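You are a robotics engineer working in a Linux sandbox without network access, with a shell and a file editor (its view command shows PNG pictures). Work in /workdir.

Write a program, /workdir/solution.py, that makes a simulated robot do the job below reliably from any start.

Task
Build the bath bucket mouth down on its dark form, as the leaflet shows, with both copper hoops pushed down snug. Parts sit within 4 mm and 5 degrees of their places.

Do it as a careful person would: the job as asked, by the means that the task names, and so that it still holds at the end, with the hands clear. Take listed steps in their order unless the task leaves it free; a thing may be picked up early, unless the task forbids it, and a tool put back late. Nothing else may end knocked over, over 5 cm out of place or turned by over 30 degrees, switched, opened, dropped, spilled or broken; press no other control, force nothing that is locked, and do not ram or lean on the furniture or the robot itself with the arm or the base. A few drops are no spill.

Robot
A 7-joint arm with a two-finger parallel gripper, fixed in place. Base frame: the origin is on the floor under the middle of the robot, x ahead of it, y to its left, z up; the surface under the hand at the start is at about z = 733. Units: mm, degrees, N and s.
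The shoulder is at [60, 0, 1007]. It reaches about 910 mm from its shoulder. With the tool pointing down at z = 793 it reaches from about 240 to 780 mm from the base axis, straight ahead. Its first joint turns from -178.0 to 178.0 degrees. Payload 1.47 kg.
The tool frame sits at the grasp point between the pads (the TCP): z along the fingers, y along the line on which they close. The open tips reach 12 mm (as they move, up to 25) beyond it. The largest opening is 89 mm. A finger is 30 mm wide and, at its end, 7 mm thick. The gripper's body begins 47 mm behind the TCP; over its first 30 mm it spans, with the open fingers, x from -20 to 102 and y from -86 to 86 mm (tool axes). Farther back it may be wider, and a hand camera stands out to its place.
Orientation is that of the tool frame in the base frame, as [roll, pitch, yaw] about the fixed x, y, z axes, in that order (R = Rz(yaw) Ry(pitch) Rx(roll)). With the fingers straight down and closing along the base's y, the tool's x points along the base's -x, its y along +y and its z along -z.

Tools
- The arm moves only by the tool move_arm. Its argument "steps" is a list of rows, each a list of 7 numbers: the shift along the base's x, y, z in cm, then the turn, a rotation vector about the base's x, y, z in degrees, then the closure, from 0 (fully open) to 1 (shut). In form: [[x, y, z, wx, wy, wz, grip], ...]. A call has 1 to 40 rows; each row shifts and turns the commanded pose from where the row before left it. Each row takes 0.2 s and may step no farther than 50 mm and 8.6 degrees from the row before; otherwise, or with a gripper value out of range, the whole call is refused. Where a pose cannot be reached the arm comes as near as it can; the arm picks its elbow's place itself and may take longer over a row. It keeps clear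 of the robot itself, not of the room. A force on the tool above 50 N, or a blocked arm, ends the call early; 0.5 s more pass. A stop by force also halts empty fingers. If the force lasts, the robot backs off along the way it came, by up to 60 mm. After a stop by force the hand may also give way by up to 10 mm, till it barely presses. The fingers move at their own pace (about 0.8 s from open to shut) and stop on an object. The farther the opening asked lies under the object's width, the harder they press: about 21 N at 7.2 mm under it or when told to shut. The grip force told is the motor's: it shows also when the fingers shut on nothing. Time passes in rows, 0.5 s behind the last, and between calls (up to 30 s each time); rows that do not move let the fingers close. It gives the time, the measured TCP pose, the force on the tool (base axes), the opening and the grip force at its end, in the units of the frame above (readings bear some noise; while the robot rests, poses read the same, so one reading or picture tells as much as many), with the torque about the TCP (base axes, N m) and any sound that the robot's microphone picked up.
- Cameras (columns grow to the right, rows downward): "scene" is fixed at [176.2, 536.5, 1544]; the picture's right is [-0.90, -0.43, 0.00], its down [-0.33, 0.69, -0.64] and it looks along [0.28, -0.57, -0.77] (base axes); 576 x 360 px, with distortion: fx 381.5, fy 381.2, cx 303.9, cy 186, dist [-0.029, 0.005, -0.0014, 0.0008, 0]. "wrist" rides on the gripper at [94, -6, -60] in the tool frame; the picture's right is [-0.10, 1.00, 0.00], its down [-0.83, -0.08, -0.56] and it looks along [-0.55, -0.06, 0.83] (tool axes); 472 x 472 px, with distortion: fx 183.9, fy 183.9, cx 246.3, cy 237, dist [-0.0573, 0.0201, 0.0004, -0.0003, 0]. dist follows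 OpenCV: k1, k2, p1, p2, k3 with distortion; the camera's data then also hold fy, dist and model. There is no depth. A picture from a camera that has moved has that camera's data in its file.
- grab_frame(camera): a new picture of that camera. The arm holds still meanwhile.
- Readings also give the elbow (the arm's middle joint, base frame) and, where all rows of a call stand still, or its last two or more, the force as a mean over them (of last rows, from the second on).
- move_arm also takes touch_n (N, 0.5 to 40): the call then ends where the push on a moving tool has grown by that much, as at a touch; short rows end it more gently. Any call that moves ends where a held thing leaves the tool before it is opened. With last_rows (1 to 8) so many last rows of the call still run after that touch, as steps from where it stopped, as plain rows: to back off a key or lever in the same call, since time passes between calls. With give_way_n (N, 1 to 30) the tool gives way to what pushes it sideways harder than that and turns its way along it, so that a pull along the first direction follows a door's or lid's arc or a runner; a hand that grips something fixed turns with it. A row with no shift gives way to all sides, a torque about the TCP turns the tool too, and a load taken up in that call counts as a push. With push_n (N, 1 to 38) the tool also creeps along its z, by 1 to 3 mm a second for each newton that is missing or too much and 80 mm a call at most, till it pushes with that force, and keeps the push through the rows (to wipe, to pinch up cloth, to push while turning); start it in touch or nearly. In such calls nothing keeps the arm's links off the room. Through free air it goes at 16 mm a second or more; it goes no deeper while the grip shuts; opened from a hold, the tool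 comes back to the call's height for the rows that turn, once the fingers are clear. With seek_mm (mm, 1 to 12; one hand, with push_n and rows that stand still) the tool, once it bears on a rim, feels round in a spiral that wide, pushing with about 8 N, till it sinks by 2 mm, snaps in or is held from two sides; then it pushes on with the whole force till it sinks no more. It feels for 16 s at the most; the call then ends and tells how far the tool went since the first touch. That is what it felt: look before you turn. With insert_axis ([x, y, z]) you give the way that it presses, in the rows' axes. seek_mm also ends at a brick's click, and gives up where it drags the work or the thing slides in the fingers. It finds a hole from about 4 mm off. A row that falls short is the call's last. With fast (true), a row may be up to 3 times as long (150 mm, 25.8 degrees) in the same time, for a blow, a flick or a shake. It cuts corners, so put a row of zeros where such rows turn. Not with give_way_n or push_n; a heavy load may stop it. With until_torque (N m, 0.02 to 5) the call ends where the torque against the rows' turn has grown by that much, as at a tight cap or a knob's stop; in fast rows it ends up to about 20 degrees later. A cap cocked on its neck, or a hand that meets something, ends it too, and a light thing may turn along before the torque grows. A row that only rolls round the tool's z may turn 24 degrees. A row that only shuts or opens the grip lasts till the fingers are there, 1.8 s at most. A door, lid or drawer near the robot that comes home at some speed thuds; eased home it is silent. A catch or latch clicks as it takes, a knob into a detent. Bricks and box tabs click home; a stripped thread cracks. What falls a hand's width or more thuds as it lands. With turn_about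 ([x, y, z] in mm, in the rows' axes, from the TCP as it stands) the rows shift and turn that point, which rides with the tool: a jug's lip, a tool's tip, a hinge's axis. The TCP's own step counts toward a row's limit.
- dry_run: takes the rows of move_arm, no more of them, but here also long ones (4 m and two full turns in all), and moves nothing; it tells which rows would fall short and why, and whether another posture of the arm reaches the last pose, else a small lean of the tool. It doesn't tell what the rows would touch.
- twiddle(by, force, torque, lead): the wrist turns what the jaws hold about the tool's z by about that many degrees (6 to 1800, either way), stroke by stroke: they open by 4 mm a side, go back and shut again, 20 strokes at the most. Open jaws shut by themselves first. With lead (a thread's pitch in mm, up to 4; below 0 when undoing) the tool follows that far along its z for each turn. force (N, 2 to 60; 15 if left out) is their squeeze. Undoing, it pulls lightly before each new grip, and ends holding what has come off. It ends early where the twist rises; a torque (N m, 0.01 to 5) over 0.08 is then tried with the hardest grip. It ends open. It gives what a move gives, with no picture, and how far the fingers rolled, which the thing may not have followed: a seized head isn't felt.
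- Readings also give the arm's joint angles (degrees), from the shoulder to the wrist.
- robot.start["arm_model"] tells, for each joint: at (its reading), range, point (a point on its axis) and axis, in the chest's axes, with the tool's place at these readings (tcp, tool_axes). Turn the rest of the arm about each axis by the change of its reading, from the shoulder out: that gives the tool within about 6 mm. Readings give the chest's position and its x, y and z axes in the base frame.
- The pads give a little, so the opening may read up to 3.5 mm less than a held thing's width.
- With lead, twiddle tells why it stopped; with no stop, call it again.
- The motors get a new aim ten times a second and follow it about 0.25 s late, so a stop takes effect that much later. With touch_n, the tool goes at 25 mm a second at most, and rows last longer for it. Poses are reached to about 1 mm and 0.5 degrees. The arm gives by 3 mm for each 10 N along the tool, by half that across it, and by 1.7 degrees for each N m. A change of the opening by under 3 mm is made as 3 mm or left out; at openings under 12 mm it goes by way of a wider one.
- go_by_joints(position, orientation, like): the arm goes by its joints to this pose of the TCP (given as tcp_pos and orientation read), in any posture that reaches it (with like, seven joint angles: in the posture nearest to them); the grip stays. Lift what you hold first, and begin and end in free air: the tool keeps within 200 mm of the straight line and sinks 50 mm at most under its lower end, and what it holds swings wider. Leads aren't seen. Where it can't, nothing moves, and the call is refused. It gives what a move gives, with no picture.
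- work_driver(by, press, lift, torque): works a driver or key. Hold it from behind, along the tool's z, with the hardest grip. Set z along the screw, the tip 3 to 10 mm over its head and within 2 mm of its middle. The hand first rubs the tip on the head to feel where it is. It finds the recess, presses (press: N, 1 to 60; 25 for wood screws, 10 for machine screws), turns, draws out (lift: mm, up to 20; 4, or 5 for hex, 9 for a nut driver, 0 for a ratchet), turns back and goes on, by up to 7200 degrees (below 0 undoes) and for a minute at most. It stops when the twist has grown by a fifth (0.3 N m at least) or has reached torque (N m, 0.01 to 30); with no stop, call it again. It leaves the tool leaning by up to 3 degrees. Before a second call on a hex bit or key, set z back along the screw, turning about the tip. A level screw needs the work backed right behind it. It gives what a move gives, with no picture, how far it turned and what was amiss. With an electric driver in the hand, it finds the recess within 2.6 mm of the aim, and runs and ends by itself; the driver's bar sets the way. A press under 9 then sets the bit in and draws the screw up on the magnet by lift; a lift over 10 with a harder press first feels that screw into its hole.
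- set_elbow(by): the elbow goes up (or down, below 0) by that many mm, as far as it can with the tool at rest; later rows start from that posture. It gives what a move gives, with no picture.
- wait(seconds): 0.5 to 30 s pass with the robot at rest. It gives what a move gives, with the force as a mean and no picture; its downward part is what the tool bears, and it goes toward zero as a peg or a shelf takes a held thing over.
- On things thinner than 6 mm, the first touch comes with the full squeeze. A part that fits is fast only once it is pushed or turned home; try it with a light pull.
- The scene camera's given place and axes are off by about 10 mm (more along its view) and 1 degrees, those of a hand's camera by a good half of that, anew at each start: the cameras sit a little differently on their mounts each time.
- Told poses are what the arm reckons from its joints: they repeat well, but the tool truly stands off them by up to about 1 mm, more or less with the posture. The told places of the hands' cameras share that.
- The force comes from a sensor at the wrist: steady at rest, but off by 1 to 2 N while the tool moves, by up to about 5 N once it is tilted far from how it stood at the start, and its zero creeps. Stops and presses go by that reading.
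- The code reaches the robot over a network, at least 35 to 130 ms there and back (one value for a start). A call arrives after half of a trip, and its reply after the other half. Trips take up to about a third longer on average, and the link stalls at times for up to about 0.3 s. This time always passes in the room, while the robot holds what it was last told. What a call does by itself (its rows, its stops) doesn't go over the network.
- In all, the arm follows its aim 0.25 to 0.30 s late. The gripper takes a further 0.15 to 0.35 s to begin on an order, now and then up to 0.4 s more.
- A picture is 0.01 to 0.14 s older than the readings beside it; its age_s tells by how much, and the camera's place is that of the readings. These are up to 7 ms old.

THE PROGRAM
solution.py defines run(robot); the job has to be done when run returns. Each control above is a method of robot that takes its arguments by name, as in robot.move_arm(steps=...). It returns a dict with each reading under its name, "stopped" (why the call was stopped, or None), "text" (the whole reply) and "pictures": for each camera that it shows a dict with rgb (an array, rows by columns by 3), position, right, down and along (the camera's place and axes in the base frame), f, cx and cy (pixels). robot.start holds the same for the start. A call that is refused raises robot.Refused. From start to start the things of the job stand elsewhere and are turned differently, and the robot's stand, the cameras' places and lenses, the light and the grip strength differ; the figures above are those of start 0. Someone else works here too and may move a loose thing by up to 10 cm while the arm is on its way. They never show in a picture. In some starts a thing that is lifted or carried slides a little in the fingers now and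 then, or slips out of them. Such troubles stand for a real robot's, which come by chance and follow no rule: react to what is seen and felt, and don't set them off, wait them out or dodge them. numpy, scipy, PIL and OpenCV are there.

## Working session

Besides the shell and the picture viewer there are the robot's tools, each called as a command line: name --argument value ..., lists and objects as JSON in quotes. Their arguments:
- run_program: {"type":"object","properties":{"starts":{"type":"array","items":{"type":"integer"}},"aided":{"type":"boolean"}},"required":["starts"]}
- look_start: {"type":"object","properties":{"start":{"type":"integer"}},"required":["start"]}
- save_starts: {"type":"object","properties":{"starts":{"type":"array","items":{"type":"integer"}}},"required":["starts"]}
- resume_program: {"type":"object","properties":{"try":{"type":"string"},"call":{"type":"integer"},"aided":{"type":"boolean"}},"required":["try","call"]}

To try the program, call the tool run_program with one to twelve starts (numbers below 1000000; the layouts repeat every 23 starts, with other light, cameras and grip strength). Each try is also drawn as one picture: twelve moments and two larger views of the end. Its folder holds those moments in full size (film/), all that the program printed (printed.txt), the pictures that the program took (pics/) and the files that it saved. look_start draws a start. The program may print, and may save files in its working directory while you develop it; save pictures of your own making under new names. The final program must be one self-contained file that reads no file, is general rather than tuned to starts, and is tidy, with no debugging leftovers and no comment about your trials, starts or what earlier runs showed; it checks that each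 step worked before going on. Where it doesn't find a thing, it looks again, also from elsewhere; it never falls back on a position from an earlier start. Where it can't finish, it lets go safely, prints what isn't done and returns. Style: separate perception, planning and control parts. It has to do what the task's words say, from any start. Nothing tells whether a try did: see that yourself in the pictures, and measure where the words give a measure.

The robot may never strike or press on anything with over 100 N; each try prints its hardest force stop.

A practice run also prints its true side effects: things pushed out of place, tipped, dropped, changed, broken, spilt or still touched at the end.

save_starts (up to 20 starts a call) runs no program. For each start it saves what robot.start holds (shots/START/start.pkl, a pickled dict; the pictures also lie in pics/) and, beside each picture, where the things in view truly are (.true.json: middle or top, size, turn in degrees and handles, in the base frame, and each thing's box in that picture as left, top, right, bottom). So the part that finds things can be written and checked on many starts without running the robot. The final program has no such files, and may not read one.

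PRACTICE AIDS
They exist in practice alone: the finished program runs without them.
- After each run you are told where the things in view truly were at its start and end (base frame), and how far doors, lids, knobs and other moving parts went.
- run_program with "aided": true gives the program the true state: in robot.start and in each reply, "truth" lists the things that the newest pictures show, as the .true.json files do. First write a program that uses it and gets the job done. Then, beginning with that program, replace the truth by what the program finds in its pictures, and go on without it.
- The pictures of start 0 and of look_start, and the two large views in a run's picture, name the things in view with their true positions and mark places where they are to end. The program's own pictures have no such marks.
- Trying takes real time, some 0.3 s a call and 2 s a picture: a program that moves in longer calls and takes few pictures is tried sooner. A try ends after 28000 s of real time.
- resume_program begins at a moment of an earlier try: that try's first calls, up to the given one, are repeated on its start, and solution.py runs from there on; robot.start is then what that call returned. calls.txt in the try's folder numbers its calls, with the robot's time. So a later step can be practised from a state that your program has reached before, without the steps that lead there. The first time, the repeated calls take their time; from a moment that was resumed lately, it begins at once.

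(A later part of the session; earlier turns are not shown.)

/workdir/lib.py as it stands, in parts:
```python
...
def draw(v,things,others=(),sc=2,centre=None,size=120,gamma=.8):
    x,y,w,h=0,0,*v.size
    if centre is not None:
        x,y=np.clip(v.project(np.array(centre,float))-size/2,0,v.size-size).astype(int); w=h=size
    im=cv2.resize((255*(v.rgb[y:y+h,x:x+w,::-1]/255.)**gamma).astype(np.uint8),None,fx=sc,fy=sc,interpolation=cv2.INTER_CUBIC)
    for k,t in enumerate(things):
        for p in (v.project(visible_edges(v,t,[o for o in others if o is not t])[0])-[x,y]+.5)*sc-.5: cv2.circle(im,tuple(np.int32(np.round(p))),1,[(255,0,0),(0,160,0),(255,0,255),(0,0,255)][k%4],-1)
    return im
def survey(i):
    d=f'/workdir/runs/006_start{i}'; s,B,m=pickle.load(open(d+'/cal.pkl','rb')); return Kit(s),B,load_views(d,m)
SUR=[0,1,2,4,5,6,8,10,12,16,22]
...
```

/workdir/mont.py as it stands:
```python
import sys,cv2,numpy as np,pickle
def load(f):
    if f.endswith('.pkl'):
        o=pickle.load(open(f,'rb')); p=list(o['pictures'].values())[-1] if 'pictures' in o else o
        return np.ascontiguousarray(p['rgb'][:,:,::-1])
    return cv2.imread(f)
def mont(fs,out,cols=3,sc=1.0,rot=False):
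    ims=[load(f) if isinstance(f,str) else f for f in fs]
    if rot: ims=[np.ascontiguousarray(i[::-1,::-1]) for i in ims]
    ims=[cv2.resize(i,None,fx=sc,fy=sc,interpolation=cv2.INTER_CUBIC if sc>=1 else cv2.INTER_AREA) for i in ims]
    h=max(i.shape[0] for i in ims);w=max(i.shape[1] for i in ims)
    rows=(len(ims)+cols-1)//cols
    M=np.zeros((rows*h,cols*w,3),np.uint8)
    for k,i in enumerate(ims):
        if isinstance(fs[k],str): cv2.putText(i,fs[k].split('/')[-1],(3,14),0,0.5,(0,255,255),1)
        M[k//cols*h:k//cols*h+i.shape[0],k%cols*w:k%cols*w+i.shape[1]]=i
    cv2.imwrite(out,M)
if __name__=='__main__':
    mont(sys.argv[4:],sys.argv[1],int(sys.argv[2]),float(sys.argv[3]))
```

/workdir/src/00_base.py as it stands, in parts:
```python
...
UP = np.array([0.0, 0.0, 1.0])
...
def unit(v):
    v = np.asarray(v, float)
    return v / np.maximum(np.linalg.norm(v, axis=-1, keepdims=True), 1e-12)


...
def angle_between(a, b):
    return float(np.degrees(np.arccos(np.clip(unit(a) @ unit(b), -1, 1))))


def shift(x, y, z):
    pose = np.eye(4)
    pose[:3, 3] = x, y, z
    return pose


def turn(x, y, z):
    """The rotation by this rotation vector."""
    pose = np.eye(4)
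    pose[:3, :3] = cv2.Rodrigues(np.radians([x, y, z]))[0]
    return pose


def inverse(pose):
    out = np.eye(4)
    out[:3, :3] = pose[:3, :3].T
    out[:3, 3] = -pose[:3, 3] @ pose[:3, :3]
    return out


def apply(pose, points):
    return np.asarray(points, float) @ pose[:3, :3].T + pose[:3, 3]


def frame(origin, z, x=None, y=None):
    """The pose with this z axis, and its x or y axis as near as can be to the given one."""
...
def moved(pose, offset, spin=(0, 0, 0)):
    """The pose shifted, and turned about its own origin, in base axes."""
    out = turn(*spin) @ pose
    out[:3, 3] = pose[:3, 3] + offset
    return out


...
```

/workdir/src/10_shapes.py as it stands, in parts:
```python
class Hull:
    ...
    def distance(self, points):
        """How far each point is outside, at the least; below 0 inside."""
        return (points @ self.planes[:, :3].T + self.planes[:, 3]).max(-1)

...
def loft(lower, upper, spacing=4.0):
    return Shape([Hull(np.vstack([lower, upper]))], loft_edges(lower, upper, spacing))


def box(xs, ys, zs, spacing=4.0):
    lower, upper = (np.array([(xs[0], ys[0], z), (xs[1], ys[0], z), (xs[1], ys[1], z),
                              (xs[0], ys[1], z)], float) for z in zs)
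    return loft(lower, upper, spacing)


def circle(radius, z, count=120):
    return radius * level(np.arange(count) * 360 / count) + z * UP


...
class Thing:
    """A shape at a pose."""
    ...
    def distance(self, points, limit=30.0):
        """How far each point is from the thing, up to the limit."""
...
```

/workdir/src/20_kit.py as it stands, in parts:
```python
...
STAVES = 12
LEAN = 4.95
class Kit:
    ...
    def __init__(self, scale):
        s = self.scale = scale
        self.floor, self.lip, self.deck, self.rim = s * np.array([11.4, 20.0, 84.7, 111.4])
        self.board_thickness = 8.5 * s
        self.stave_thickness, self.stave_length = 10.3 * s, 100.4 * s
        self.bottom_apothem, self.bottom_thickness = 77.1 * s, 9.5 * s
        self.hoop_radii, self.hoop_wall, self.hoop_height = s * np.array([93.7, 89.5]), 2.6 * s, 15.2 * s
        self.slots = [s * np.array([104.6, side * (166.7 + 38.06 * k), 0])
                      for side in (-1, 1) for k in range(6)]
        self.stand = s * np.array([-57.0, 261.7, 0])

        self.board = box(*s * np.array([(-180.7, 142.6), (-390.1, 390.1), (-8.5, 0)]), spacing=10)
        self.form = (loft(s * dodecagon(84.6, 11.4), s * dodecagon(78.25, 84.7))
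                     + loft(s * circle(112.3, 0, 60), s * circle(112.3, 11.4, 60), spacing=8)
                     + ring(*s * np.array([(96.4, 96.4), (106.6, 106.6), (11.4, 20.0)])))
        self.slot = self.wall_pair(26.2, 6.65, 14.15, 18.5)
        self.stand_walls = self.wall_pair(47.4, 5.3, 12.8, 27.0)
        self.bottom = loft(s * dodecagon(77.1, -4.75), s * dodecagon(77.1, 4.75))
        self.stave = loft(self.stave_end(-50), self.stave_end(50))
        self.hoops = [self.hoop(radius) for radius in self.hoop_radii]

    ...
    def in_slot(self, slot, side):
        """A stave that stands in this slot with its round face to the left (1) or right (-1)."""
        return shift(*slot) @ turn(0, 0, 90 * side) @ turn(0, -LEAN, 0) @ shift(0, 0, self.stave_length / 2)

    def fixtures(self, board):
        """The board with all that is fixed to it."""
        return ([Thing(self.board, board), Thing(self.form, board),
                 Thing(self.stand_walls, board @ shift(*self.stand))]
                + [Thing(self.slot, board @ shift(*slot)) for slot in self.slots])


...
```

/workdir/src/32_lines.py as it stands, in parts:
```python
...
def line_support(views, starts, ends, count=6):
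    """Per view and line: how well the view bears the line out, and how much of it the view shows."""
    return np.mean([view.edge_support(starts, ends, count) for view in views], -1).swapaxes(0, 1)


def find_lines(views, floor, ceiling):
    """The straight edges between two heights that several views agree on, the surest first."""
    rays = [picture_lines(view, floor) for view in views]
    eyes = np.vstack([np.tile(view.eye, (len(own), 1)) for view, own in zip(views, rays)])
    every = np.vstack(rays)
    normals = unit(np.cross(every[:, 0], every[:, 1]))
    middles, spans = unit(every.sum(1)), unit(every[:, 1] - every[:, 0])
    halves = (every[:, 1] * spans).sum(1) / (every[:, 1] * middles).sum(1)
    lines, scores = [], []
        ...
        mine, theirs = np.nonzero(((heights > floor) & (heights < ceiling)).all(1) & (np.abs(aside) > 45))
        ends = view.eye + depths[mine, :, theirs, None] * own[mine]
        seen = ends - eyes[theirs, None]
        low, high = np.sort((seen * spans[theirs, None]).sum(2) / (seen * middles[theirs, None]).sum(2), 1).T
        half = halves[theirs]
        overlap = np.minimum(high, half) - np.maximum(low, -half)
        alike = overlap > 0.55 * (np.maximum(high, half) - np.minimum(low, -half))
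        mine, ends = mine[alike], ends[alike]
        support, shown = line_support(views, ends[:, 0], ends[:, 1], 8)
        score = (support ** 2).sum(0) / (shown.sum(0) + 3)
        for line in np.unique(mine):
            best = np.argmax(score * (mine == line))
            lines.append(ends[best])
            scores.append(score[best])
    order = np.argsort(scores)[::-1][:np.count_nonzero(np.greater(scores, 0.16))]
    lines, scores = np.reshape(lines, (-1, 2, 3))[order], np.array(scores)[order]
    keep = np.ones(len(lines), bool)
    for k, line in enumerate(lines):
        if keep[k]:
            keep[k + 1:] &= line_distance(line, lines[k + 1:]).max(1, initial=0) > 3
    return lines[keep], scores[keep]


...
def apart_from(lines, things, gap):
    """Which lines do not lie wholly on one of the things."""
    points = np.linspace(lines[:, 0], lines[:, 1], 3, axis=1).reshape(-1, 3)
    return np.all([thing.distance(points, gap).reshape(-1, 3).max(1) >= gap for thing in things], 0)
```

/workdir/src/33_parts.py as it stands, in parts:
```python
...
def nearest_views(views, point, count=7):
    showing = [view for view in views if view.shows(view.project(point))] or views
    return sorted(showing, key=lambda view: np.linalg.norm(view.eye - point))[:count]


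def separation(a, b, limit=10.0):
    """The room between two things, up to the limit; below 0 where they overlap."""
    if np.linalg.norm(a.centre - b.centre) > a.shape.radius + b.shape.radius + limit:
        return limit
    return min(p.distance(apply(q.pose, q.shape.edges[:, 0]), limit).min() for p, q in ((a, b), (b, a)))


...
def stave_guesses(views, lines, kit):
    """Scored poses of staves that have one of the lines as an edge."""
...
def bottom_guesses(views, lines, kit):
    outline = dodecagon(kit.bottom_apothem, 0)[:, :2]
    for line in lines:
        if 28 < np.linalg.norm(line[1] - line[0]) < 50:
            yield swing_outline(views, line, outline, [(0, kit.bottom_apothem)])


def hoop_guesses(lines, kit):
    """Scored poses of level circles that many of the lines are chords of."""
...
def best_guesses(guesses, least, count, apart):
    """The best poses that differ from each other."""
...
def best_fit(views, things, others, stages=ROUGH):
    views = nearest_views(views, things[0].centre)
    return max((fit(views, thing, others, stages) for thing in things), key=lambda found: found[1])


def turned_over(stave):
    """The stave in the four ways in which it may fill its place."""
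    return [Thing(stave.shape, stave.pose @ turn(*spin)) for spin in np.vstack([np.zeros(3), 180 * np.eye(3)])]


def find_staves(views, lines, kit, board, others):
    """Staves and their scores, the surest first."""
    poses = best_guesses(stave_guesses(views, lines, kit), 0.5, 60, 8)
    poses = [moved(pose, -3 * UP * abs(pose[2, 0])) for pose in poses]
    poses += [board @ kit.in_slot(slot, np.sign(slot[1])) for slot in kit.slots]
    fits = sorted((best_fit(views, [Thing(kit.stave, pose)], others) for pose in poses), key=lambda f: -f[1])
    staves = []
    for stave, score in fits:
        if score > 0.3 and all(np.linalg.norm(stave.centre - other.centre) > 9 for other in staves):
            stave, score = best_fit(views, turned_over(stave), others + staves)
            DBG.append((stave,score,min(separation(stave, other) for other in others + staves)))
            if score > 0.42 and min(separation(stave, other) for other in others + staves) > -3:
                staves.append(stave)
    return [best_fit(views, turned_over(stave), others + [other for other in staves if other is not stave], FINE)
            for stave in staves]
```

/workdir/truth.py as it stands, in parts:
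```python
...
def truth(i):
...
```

```bash
cd /workdir && sed -i 's/s \* np.array(\[93.7, 89.5\]), 2.6 \* s, 15.2 \* s/s * np.array([94.5, 90.1]), 3.0 * s, 15.6 * s/' src/20_kit.py && cat > t2.py <<'E'
import lib
from lib import *
def one(i):
    kit,B,V=survey(i); L,S=find_lines(V,B[2,3]-14,B[2,3]+175); pickle.dump((L,S),open(f'runs/006_start{i}/lines.pkl','wb'))
from multiprocessing import Pool
Pool(2).map(one,SUR)
ims=[]
for i in (2,16):
    lib.DBG=[]
    kit,B,V=survey(i); fx=kit.fixtures(B); L,S=pickle.load(open(f'runs/006_start{i}/lines.pkl','rb'))
    L=L[apart_from(L,fx,3)&(L[:,:,2].max(1)<B[2,3]+125)&(S>.2)]
    st=find_staves(V,L,kit,B,fx)
    for t,s in sorted([f for f in st if f[1]<.7],key=lambda f:-f[1])[:5]:
        print(i,round(s,2),apply(inverse(B),t.centre))
        for v in nearest_views(V,t.centre)[0:3:2]: ims.append(draw(v,[t],fx,sc=2,centre=t.centre,size=130))
mont(ims,'v/a.png',6,0.9)
E
python3 t2.py
```

```text
2 0.6 [214.17  11.3  -22.08]
2 0.58 [208.71  43.01 -18.64]
2 0.58 [ 260.49 -210.05  -23.39]
2 0.56 [ 248.19 -147.22  -21.63]
2 0.51 [261.99   6.7   97.16]
16 0.66 [197.83 336.36  -0.75]
16 0.57 [224.88 146.25 -20.61]
16 0.53 [318.8  185.17  73.39]
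16 0.52 [205.59 -93.77 -26.59]
16 0.52 [224.67 138.79 -20.36]
```

View /workdir/v/a.png

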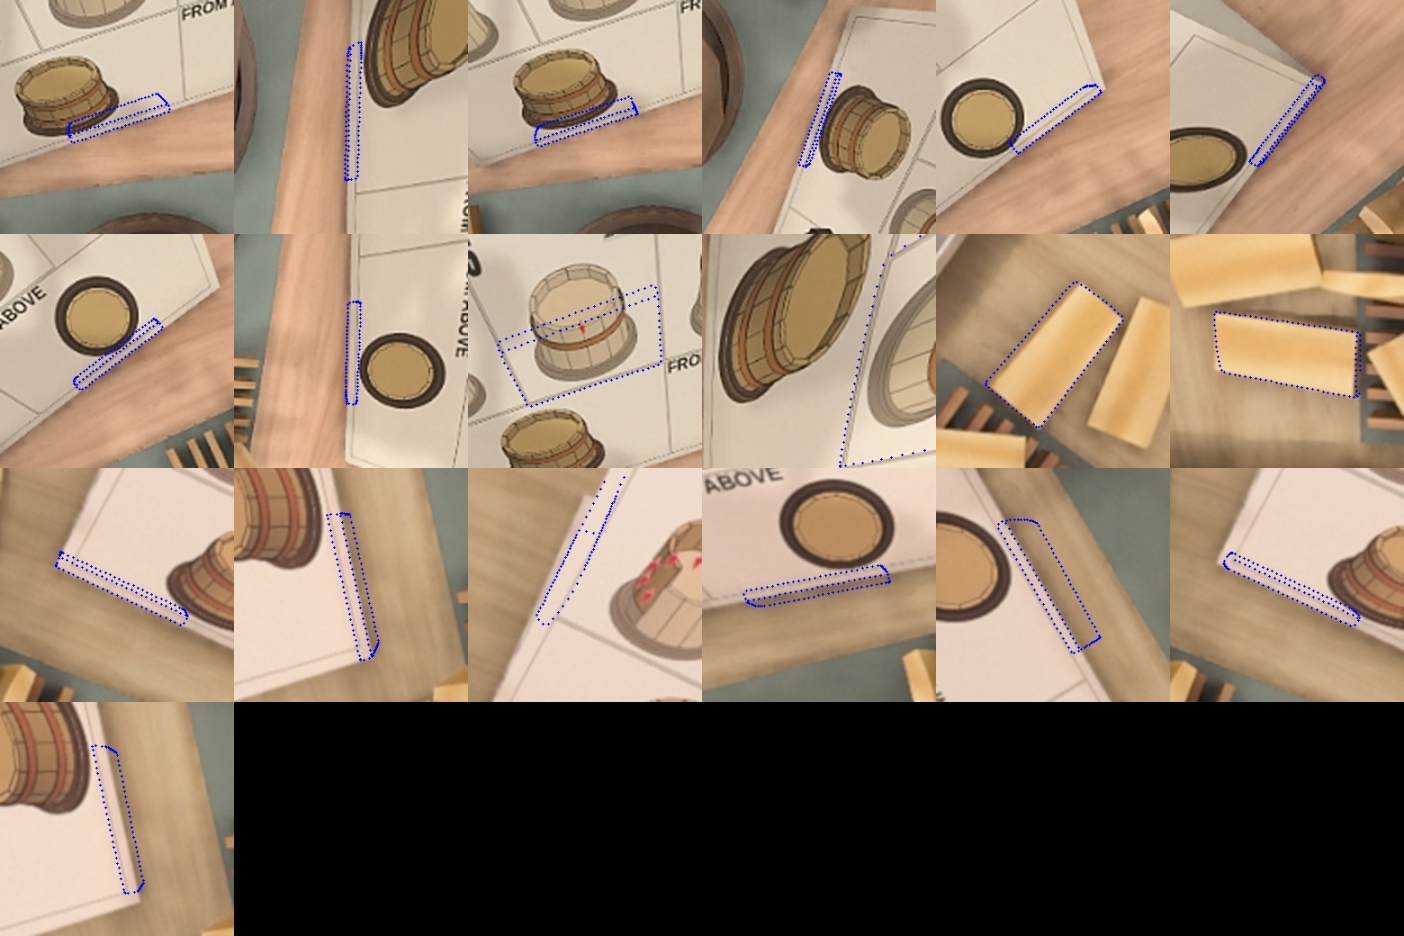

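```bash
cd /workdir && python3 - <<'E'
s=open('src/33_parts.py').read()
i=s.index("def find_staves")
s=s[:i]+'''def find_leaflet(lines, board, table):
    """The leaning sheet behind the board, as a wedge; None if the lines show none."""
    local = apply(inverse(board), lines)
    lines = lines[(local[..., 0].min(1) > 150) & (lines[..., 2].min(1) > table + 25)]
    lengths = np.linalg.norm(lines[:, 1] - lines[:, 0], axis=1)
    found = [(800, None, None)]
    for line in lines[(lengths > 50) & (np.abs(lines[:, 1, 2] - lines[:, 0, 2]) < 4)][:40]:
        back = np.cross(line[1] - line[0], UP)
        for lean in range(10, 46, 2):
            sheet = frame(line.mean(0), UP, x=back * (back @ board[:3, 0])) @ turn(0, lean, 0)
            on = np.abs(apply(inverse(sheet), lines)[..., 0]).max(1) < 4
            found.append((lengths[on].sum(), sheet, lines[on]))
    _, sheet, lines = max(found, key=lambda entry: entry[0])
    if sheet is None:
        return None
    ys = np.percentile(apply(inverse(sheet), lines)[..., 1], (0.5, 99.5)) + (-8, 8)
    foot = (table - sheet[2, 3]) / sheet[2, 2]
    return Thing(box((-2, 80), ys, (foot, foot + 0.75 * (ys[1] - ys[0])), spacing=8), sheet)


def wall_under(line, table):
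    """An obstacle of which only this upper edge is known."""
    half = np.linalg.norm((line[1] - line[0])[:2]) / 2 + 8
    return Thing(box((-half, half), (-2, 2), (0, line[:, 2].max() + 3 - table), spacing=8),
                 frame((*line.mean(0)[:2], table), UP, x=line[1] - line[0]))


class Bench:
    """What is known of the things on the table. Parts are loose until they are built in."""

    def __init__(self, kit, board):
        self.kit, self.board = kit, board
        self.table_height = board[2, 3] - kit.board_thickness
        table = box((-230, 600), (-800, 900), (-60, -kit.board_thickness), spacing=100)
        self.fixtures = [Thing(table, board)] + kit.fixtures(board)
        self.leaflet, self.walls, self.built, self.loose = [], [], [], []

    def others(self, *parts):
        return [thing for thing in self.fixtures + self.leaflet + self.built + self.loose if thing not in parts]

    def loose_of(self, shape):
        return [part for part in self.loose if part.shape is shape]

    def has_room(self, part, others):
        return min(separation(part, other) for other in others) > -3.5

    def survey(self, views):
        """Finds all loose parts and obstacles anew."""
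        kit, earlier, self.loose = self.kit, self.loose, []
        lines, scores = find_lines(views, self.table_height - 5, self.table_height + 185)
        if not self.leaflet:
            self.leaflet = [sheet for sheet in [find_leaflet(lines, self.board, self.table_height)] if sheet]

        def unexplained(gap=3):
            return apart_from(lines, self.others(), gap)

        def seen_before(*shapes):
            return [part.pose for part in earlier if part.shape in shapes]

        guesses = best_guesses(hoop_guesses(lines[unexplained()], kit), 0.2, 5, 30) + seen_before(*kit.hoops)
        self.adopt(views, [[Thing(hoop, pose) for hoop in kit.hoops] for pose in guesses], 0.45)
        if not self.built:
            guesses = best_guesses(bottom_guesses(views, lines[unexplained()][:500], kit), 0.3, 6, 8)
            guesses += [self.board @ shift(*kit.stand) @ shift(x, y, kit.bottom_apothem) @ turn(90, 0, 0)
                        for x in (-10, 10) for y in (-20, 0, 20)] + seen_before(kit.bottom)
            self.adopt(views, [[Thing(kit.bottom, pose @ shift(0, 0, z)) for z in (-4, 4)] for pose in guesses], 0.5)
        guesses = [moved(pose, -3 * abs(pose[2, 0]) * UP)
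                   for pose in best_guesses(stave_guesses(views, lines[unexplained()][:500], kit), 0.45, 50, 8)]
        guesses += [self.board @ kit.in_slot(slot, np.sign(slot[1])) for slot in kit.slots] + seen_before(kit.stave)
        self.adopt(views, [[Thing(kit.stave, pose)] for pose in guesses], 0.5)
        tall = (lines[..., 2].min(1) > self.table_height + 45) & (self.fixtures[1].shape.hulls[0].distance(
            apply(inverse(self.board), lines) * (1, 1, 0)).min(1) > 5)
        long = np.linalg.norm((lines[:, 1] - lines[:, 0])[:, :2], axis=1) > 40
        self.walls = [wall_under(line, self.table_height)
                      for line in lines[tall & long & (scores > 0.21) & unexplained(15)][:30]]

    def adopt(self, views, guesses, least):
        """Takes in the guesses that the views bear out, the surest first. A guess is a list of rivals."""
        fits = [best_fit(views, rivals, self.others()) for rivals in guesses]
        for part, score in sorted(fits, key=lambda found: -found[1]):
            others = self.others()
            like = [other for other in others if other.shape is part.shape]
            if part.shape is self.kit.stave:
                if score < 0.3 or len(like) >= STAVES or any(np.linalg.norm(part.centre - o.centre) < 9 for o in like):
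                    continue
                part, score = best_fit(views, turned_over(part), others)
            elif like:
                continue
            if score > least and self.has_room(part, others):
                part.score = score
                self.loose.append(part)


'''
open('src/33_parts.py','w').write(s)
s=open('src/32_lines.py').read()
open('src/32_lines.py','w').write(s)
E
cat >> lib.py <<'E'
def top(bench,extra=(),sc=.75,org=(330,620),size=(560,1080)):
    im=np.full((int(size[0]*sc),int(size[1]*sc),3),30,np.uint8); Bi=inverse(bench.board)
    def pix(P): P=apply(Bi,P); return np.int32(np.c_[(org[1]-P[:,1])*sc,(org[0]-P[:,0])*sc]*16)
    for ts,c in ((bench.fixtures[1:],(110,110,110)),(bench.leaflet+bench.walls,(0,0,255)),(bench.built,(0,200,0)),(bench.loose,(0,220,255)),(extra,(255,200,0))):
        for t in ts:
            for h in t.shape.hulls: cv2.polylines(im,[cv2.convexHull(pix(apply(t.pose,h.corners)))],True,c,1,cv2.LINE_AA,4)
            if t.shape is bench.kit.stave and abs(t.pose[2,2])<.9: cv2.circle(im,tuple(int(x) for x in pix(apply(t.pose,[(0,0,40)]))[0]//16),4,c,-1 if t.pose[2,0]>0 else 1)
    return im
def report(bench,T):
    out=[]
    for t in bench.loose:
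        name={bench.kit.stave:'stave',bench.kit.bottom:'bottom',bench.kit.hoops[0]:'large',bench.kit.hoops[1]:'small'}[t.shape]
        c=[x for x in T if name in x['name']]
        x=min(c,key=lambda x:np.linalg.norm(x['centre']-t.centre)) if c else dict(centre=[0,0,0],tilt=0); e=np.linalg.norm(x['centre']-t.centre)
        tl=angle_between((t.pose@turn(0,LEAN,0))[:3,2],UP)
        if name!='stave': out.append(f'{name}:{t.score:.2f}:{e:.1f}')
        elif e>3 or abs(tl-x['tilt'])>2 or t.score<.65: out.append(f'!{t.score:.2f}:{e:.1f}:{x["tilt"]}/{tl:.0f}')
    return f'{len(bench.loose_of(bench.kit.stave))}/{sum("stave" in x["name"] for x in T)} '+' '.join(out)
E
cat > t.py <<'E'
import lib
from lib import *
def one(i):
    kit,B,V=survey(i); t0=time.time(); lib.find_lines=lambda *a: pickle.load(open(f'runs/006_start{i}/lines.pkl','rb'))
    b=Bench(kit,B); b.survey(V)
    return f'{i} t={time.time()-t0:.1f} walls {len(b.walls)} '+report(b,truth(i)),top(b,sc=.47)
from multiprocessing import Pool
ims=[]
for r,im in Pool(2).imap(one,SUR): print(r); ims.append(im)
mont(ims,'v/a.png',3)
E
python3 t.py
```

```text
0 t=10.4 walls 28 12/12 small:0.58:1.0 large:0.52:1.1 bottom:0.78:1.1 !0.63:1.4:2/2 !0.62:1.3:2/1 !0.60:289.6:95/92 !0.61:267.6:85/87
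1 t=11.4 walls 15 12/12 small:0.71:1.6 large:0.51:1.3 bottom:0.85:1.3
2 t=10.9 walls 30 12/12 small:0.69:2.0 large:0.62:1.4 bottom:0.83:1.2 !0.61:358.3:2/86
4 t=10.6 walls 30 12/12 small:0.77:0.6 large:0.61:0.8 bottom:0.85:0.5 !0.81:367.1:2/92
5 t=10.9 walls 25 12/12 small:0.75:1.0 large:0.61:1.0 bottom:0.88:1.3
6 t=11.1 walls 13 12/12 small:0.70:0.9 large:0.58:1.1 bottom:0.81:1.5
8 t=11.0 walls 30 12/12 small:0.71:1.2 large:0.51:1.3 bottom:0.80:0.9 !0.64:1.0:2/2 !0.61:0.6:2/2 !0.58:1.0:2/2 !0.60:1.1:100/100 !0.51:246.6:85/88 !0.59:1.2:90/90
10 t=11.1 walls 30 12/12 small:0.81:0.7 large:0.64:0.2 bottom:0.85:0.3 !0.77:360.1:2/90
12 t=10.9 walls 25 12/12 small:0.63:0.5 large:0.56:0.7 bottom:0.86:0.6 !0.77:357.2:2/91
16 t=10.6 walls 11 12/12 small:0.68:1.0 large:0.59:1.9 bottom:0.85:1.4 !0.60:2.9:100/100
22 t=10.2 walls 25 12/12 small:0.76:1.8 large:0.60:2.1 bottom:0.81:1.9 !0.79:337.2:95/93
```

View /workdir/v/a.png

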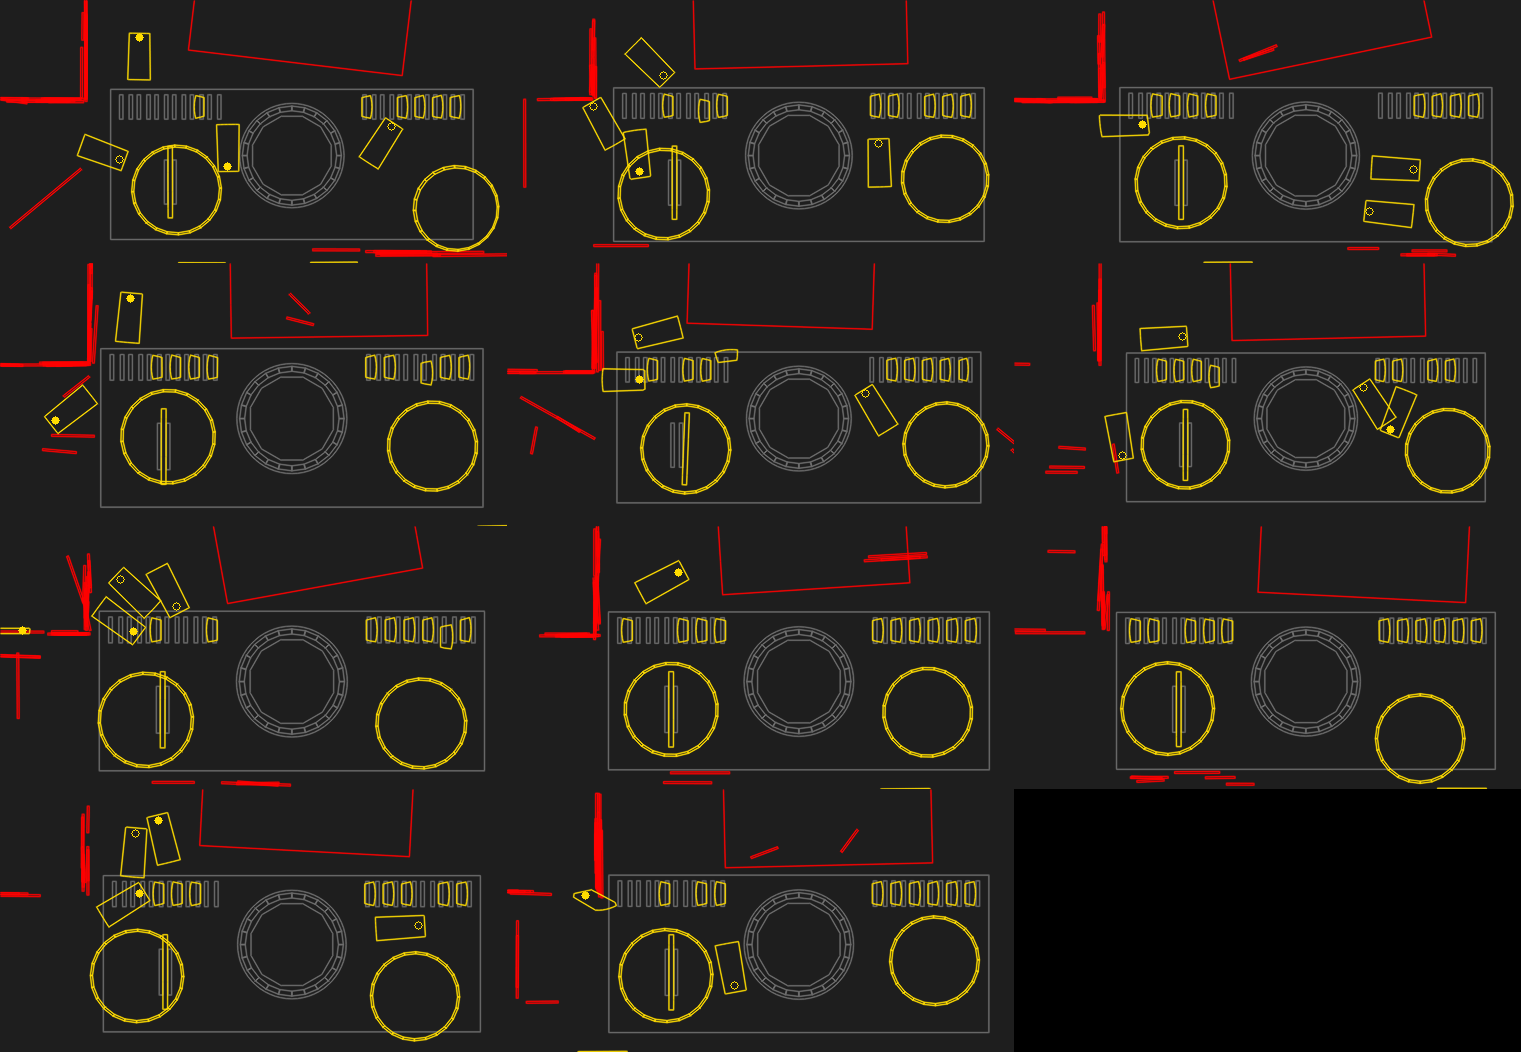

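```bash
cd /workdir && python3 - <<'E'
s=open('src/32_lines.py').read()
s=s.replace('''        support, shown = line_support(views, ends[:, 0], ends[:, 1], 8)
        score = (support ** 2).sum(0) / (shown.sum(0) + 3)
''','''        score = line_scores(views, ends)
''')
s=s.replace('''def find_lines(''','''def line_scores(views, lines):
    """How well the views bear out each line; views that see it from the same side share one vote."""
    support, shown = line_support(views, lines[:, 0], lines[:, 1], 8).swapaxes(1, 2)
    eyes = np.array([view.eye for view in views])
    sides = np.float32(unit(np.cross(lines[:, :1] - eyes, lines[:, 1:] - eyes)))
    alike = np.exp(150 * (sides @ sides.swapaxes(1, 2) - 1))
    votes = 1 / np.maximum(np.einsum("nuv,nv->nu", alike, shown), 1)
    return (votes * support ** 2).sum(1) / ((votes * shown).sum(1) + 2)


def find_lines(''').replace("np.greater(scores, 0.16)","np.greater(scores, 0.15)")
open('src/32_lines.py','w').write(s)
s=open('src/33_parts.py').read()
s=s.replace("box((-230, 600), (-800, 900), (-60,","box((-900, 900), (-900, 900), (-200,")
open('src/33_parts.py','w').write(s)
E
cat > t2.py <<'E'
from lib import *
def one(i):
    kit,B,V=survey(i); t0=time.time(); L,S=find_lines(V,B[2,3]-14,B[2,3]+175); pickle.dump((L,S),open(f'runs/006_start{i}/lines.pkl','wb'))
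    l=apply(inverse(B),L); ln=np.linalg.norm((l[:,1]-l[:,0])[:,:2],axis=1)
    im=np.zeros((330,330,3),np.uint8)
    for p,s in zip(l[::-1],S[::-1]):
        if p[:,2].min()<37 or np.linalg.norm((p[1]-p[0])[:2])<25: continue
        c=cv2.applyColorMap(np.uint8([[np.clip((s-.13)/.22*255,0,255)]]),cv2.COLORMAP_TURBO)[0,0]
        cv2.line(im,*[(int((800-q[1])*.55),int((380-q[0])*.55)) for q in p],tuple(int(x) for x in c),1,cv2.LINE_AA)
    print(i,len(L),round(time.time()-t0,1),end='; ',flush=True)
    return im
from multiprocessing import Pool
mont(Pool(2).map(one,SUR),'v/a.png',4)
E
python3 t2.py
```

```text
0 2485 5.7; 2 3136 7.4; 1 2789 5.3; 4 3513 7.5; 5 3228 6.8; 8 2696 5.0; 6 3122 6.6; 10 3354 6.8; 12 2655 5.5; 22 3304 6.3; 16 2926 5.0; 
```

View /workdir/v/a.png

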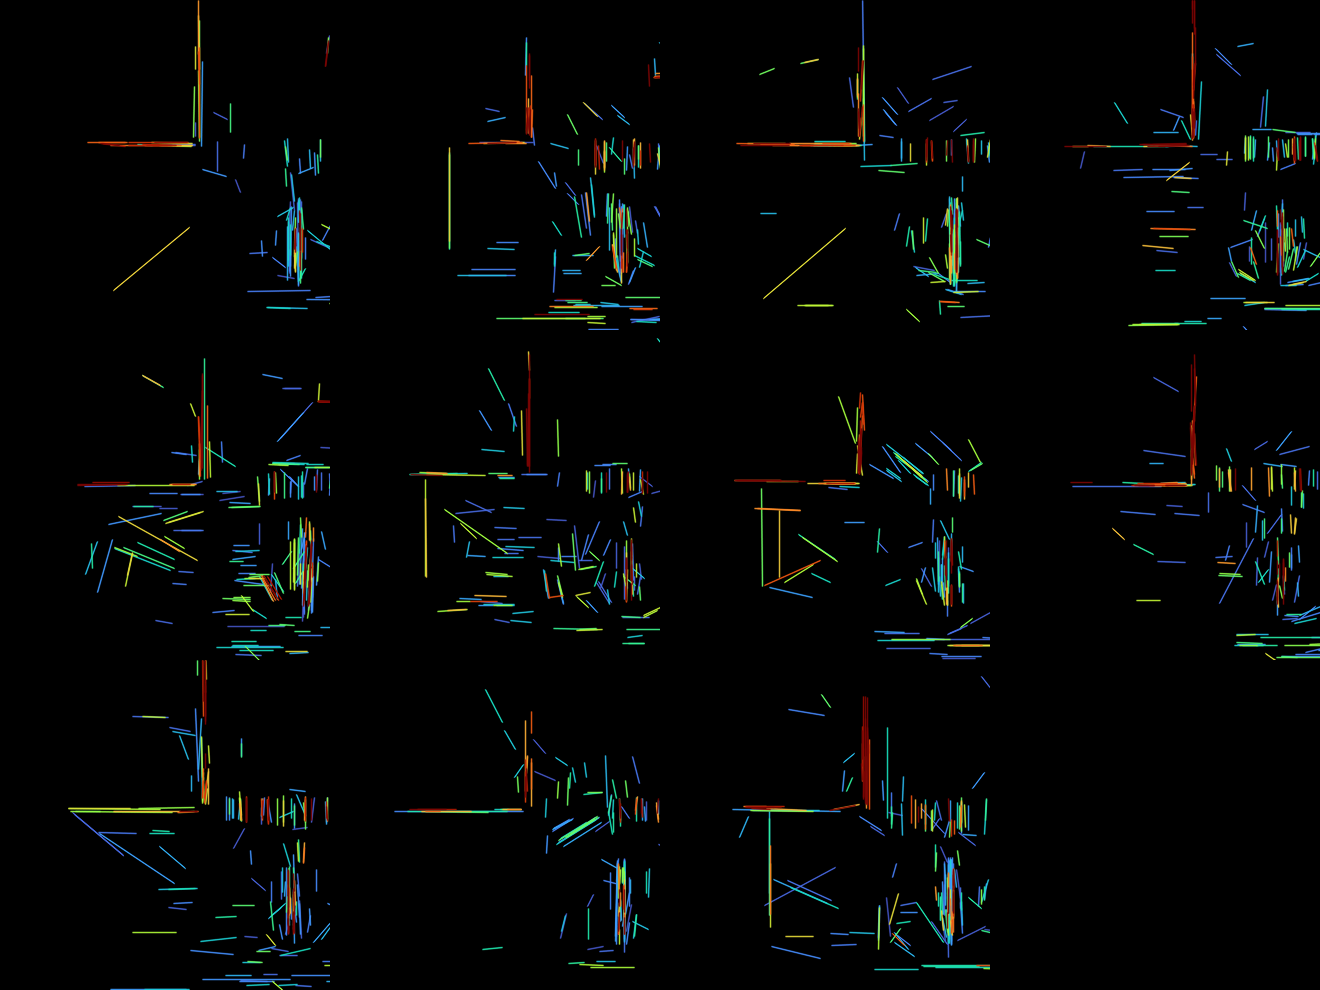

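```bash
cd /workdir && python3 - <<'E'
s=open('src/33_parts.py').read()
i=s.index("def wall_under"); j=s.index("class Bench")
s=s[:i]+'''def find_basket(lines, scores, table):
    """The basket, from the corner that two sides of its rim make; None if the lines show none."""
    lengths = np.linalg.norm(lines[:, 1] - lines[:, 0], axis=1)
    keep = (lines[..., 2].min(1) > table + 45) & (np.ptp(lines[..., 2], axis=1) < 12) & (lengths > 55)
    lines, weights = lines[keep], (lengths * scores ** 2)[keep]
    found = [(25, None, None)]
    for a, b in itertools.permutations(lines[:40], 2):
        u, v = unit((a[1] - a[0]) * (1, 1, 0)), unit((b[1] - b[0]) * (1, 1, 0))
        corner = a.mean(0) + u * (u @ (b.mean(0) - a.mean(0)))
        rim = frame(corner, UP, x=a.mean(0) - corner)
        if abs(u @ v) < 0.1 and (b.mean(0) - corner) @ rim[:3, 1] > 0:
            local = apply(inverse(rim), lines)
            arms = [((np.abs(local[..., 1 - k]) < 8) & (np.abs(local[..., k] - 150) < 160)
                     & (np.abs(local[..., 2]) < 10)).all(1) for k in (0, 1)]
            if min(arm.sum() for arm in arms) > 0:
                rim = rim @ shift(*(np.average(local[arms[1 - k], :, k].mean(1), weights=weights[arms[1 - k]])
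                                    for k in (0, 1)), local[arms[0] | arms[1], :, 2].mean())
                found.append((2 * np.sqrt(weights[arms[0]].sum() * weights[arms[1]].sum()), rim, rim[2, 3] - table))
    _, rim, height = max(found, key=lambda entry: entry[0])
    if rim is None:
        return None
    lower, upper = (np.array([(near, near, z), (far, near, z), (far, far, z), (near, far, z)])
                    for near, far, z in ((12, 310, -height), (-4, 326, 3)))
    return Thing(loft(lower, upper, spacing=6), rim)


'''+s[j:]
i=s.index("        tall = ("); j=s.index("    def adopt")
s=s[:i]+"\n"+s[j:]
s=s.replace("self.leaflet, self.walls, self.built, self.loose = [], [], [], []","self.leaflet = self.basket = None\n        self.built, self.loose = [], []")
s=s.replace('''        return [thing for thing in self.fixtures + self.leaflet + self.built + self.loose if thing not in parts]
''','''        things = self.fixtures + [self.leaflet, self.basket] + self.built + self.loose
        return [thing for thing in things if thing and thing not in parts]
''')
s=s.replace("min(separation(part, other) for other in others) > -3.5","all(separation(part, other) > (-12 if other in (self.leaflet, self.basket) else -3.5)\n                   for other in others)")
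s=s.replace('''        if not self.leaflet:
            self.leaflet = [sheet for sheet in [find_leaflet(lines, self.board, self.table_height)] if sheet]
''','').replace('''        guesses = best_guesses(hoop_g''','''        self.leaflet = self.leaflet or find_leaflet(lines, self.board, self.table_height)
        aside = unexplained(15) & (kit.board.hulls[0].distance(apply(inverse(self.board), lines) * (1, 1, 0)) > 0).all(1)
        self.basket = self.basket or find_basket(lines[aside], scores[aside], self.table_height)
        guesses = best_guesses(hoop_g''')
open('src/33_parts.py','w').write(s)
s=open('src/32_lines.py').read().replace("np.greater(scores, 0.15)","np.greater(scores, 0.18)")
open('src/32_lines.py','w').write(s)
s=open('lib.py').read().replace("bench.leaflet+bench.walls","[t for t in (bench.leaflet,bench.basket) if t]")
open('lib.py','w').write(s)
s=open('t.py').read().replace("walls {len(b.walls)}","{apply(inverse(B),b.basket.pose[:3,3]).round() if b.basket else None}")
open('t.py','w').write(s)
E
python3 t.py
```

```text
0 t=12.7 [120. 436.  80.] 11/12 small:0.58:1.0 large:0.52:1.0 bottom:0.78:1.1 !0.63:1.4:2/2 !0.62:1.3:2/1
1 t=10.9 [119. 440.  71.] 12/12 small:0.71:1.6 large:0.51:1.3 bottom:0.85:1.3
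2 t=11.0 [119. 429.  85.] 12/12 small:0.69:2.0 large:0.62:1.4 bottom:0.83:1.2
4 t=12.0 [116. 430.  73.] 12/12 small:0.77:0.6 large:0.61:0.8 bottom:0.87:0.5
5 t=10.4 [100. 433.  79.] 12/12 small:0.75:1.0 large:0.61:1.0 bottom:0.88:1.4
6 t=10.9 [115. 440.  83.] 12/12 small:0.70:0.9 large:0.58:1.1 bottom:0.81:1.5
8 t=12.5 [ 98. 439.  81.] 11/12 small:0.71:1.2 large:0.51:1.3 bottom:0.80:0.9 !0.64:1.0:2/2 !0.61:0.6:2/2 !0.58:1.0:2/2 !0.60:1.1:100/100 !0.59:1.2:90/90
10 t=11.3 [ 97. 434.  74.] 12/12 small:0.81:0.7 large:0.64:0.2 bottom:0.85:0.3
12 t=11.6 [109. 426.  75.] 12/12 small:0.63:0.5 large:0.56:0.7 bottom:0.86:0.6
16 t=9.7 [106. 444.  67.] 12/12 small:0.68:1.0 large:0.59:1.9 bottom:0.85:1.4 !0.62:110.2:85/90
22 t=10.4 [110. 425.  79.] 12/12 small:0.76:1.8 large:0.61:2.1 bottom:0.81:1.9 !0.55:143.6:2/88
```

View /workdir/v/a.png

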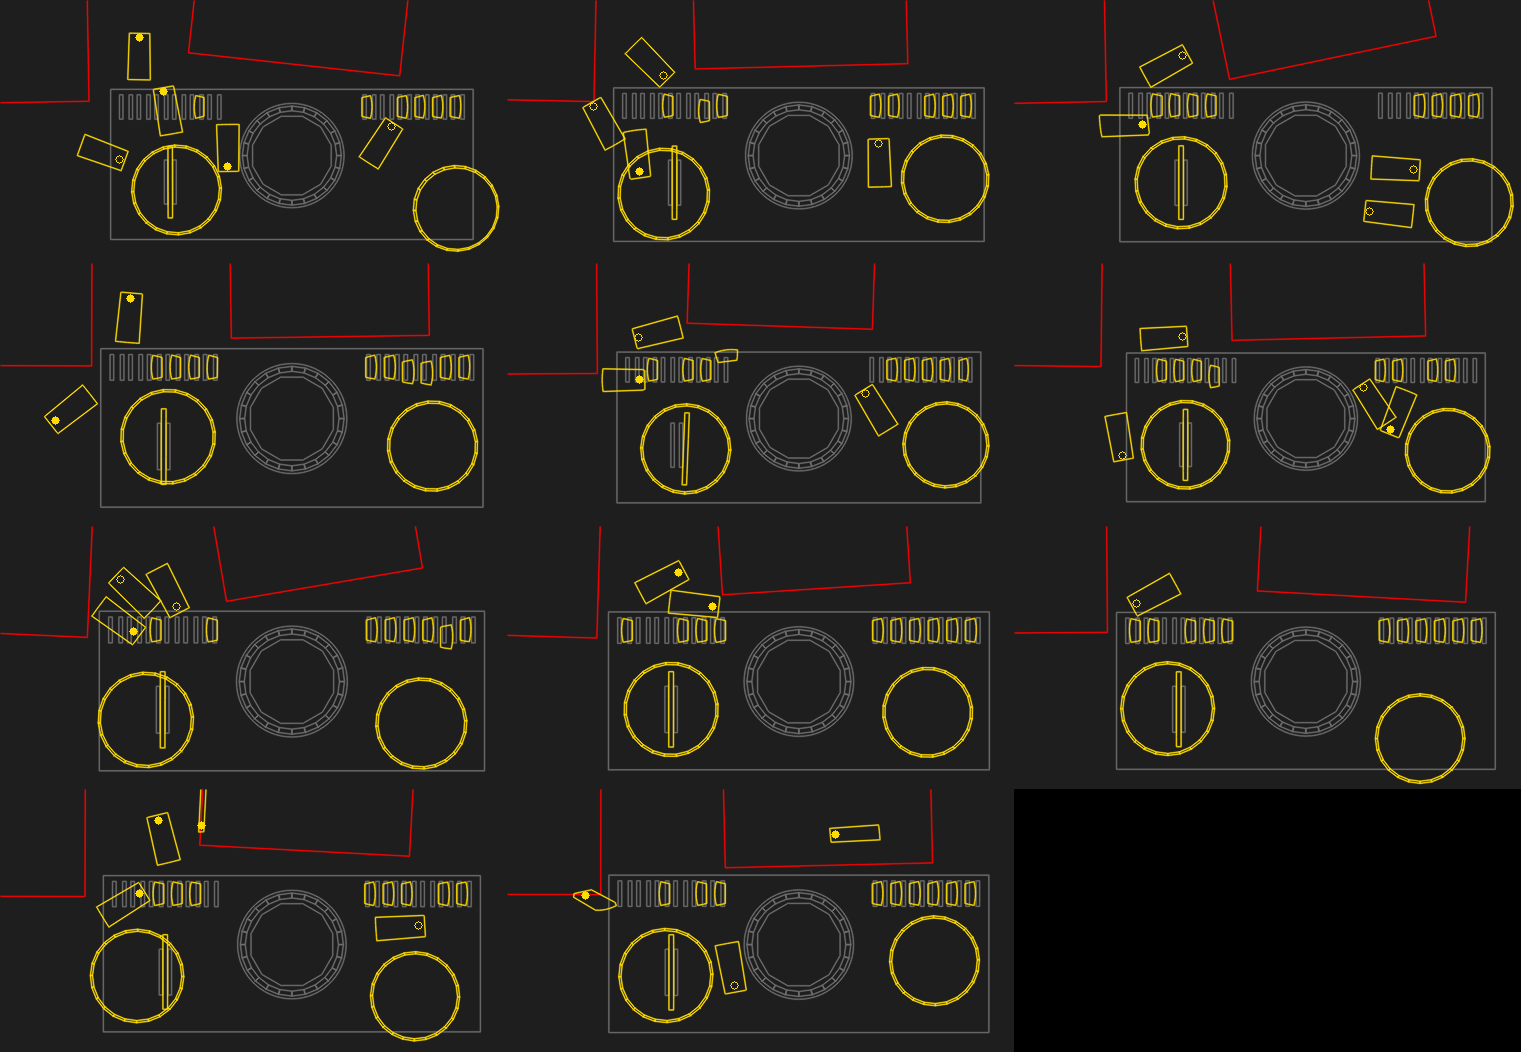

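```bash
cd /workdir && cat > t2.py <<'E'
import lib
from lib import *
def one(i):
    kit,B,V=survey(i); lib.find_lines=lambda *a: pickle.load(open(f'runs/006_start{i}/lines.pkl','rb'))
    rec=[]; bf=lib.best_fit
    def spy(v,t,o,*a):
        r=bf(v,t,o,*a); rec.append((len(t),t[0],*r)); return r
    lib.best_fit=spy
    b=Bench(kit,B); b.survey(V); lib.best_fit=bf; ims=[]
    for x in truth(i):
        if 'stave' in x['name'] and min(np.linalg.norm(t.centre-x['centre']) for t in b.loose)>6:
            c=np.array(x['centre']); print(i,apply(inverse(B),c).round(),x['tilt'])
            R=[r for r in rec if np.linalg.norm(r[2].centre-c)<25]
            for n,g,t,s in R: print('   ',n,(g.centre-c).round(1),(t.centre-c).round(1),round(s,2),round(angle_between((t.pose@turn(0,LEAN,0))[:3,2],UP)),round(min(separation(t,o) for o in b.others()),1))
            ims+=[draw(v,[R[-1][2]] if R else [],b.others(),sc=2,centre=c,size=125) for v in nearest_views(V,c,6)]
    return ims
from multiprocessing import Pool
mont(sum(Pool(2).map(one,(0,8,16,22),1),[]),'v/a.png',6)
E
python3 t2.py
```

```text
0 [197. 346.  -2.] 95
22 [180. 299.  -2.] 92
    1 [2.3 1.5 2.8] [1.4 1.8 1.2] 0.5 82 -4.8
8 [122. 209.  53.] 2
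    1 [0.6 5.7 0.4] [-1.   5.  -3.5] 0.28 157 -5.0
    1 [-11.6   2.   -0.3] [-11.3   2.4  -0.3] 0.3 3 -1.6
    4 [-11.3   2.4  -0.3] [-10.5  -0.2  -0.7] 0.35 178 -1.5
16 [197. 337.   2.] 100
    1 [ 2.2 -1.7  0.8] [ 2.1 -3.5  0.4] 0.56 80 0.2
    1 [-2.8 -5.2  8.8] [ 1.2 -1.6  0.9] 0.47 89 0.4
```

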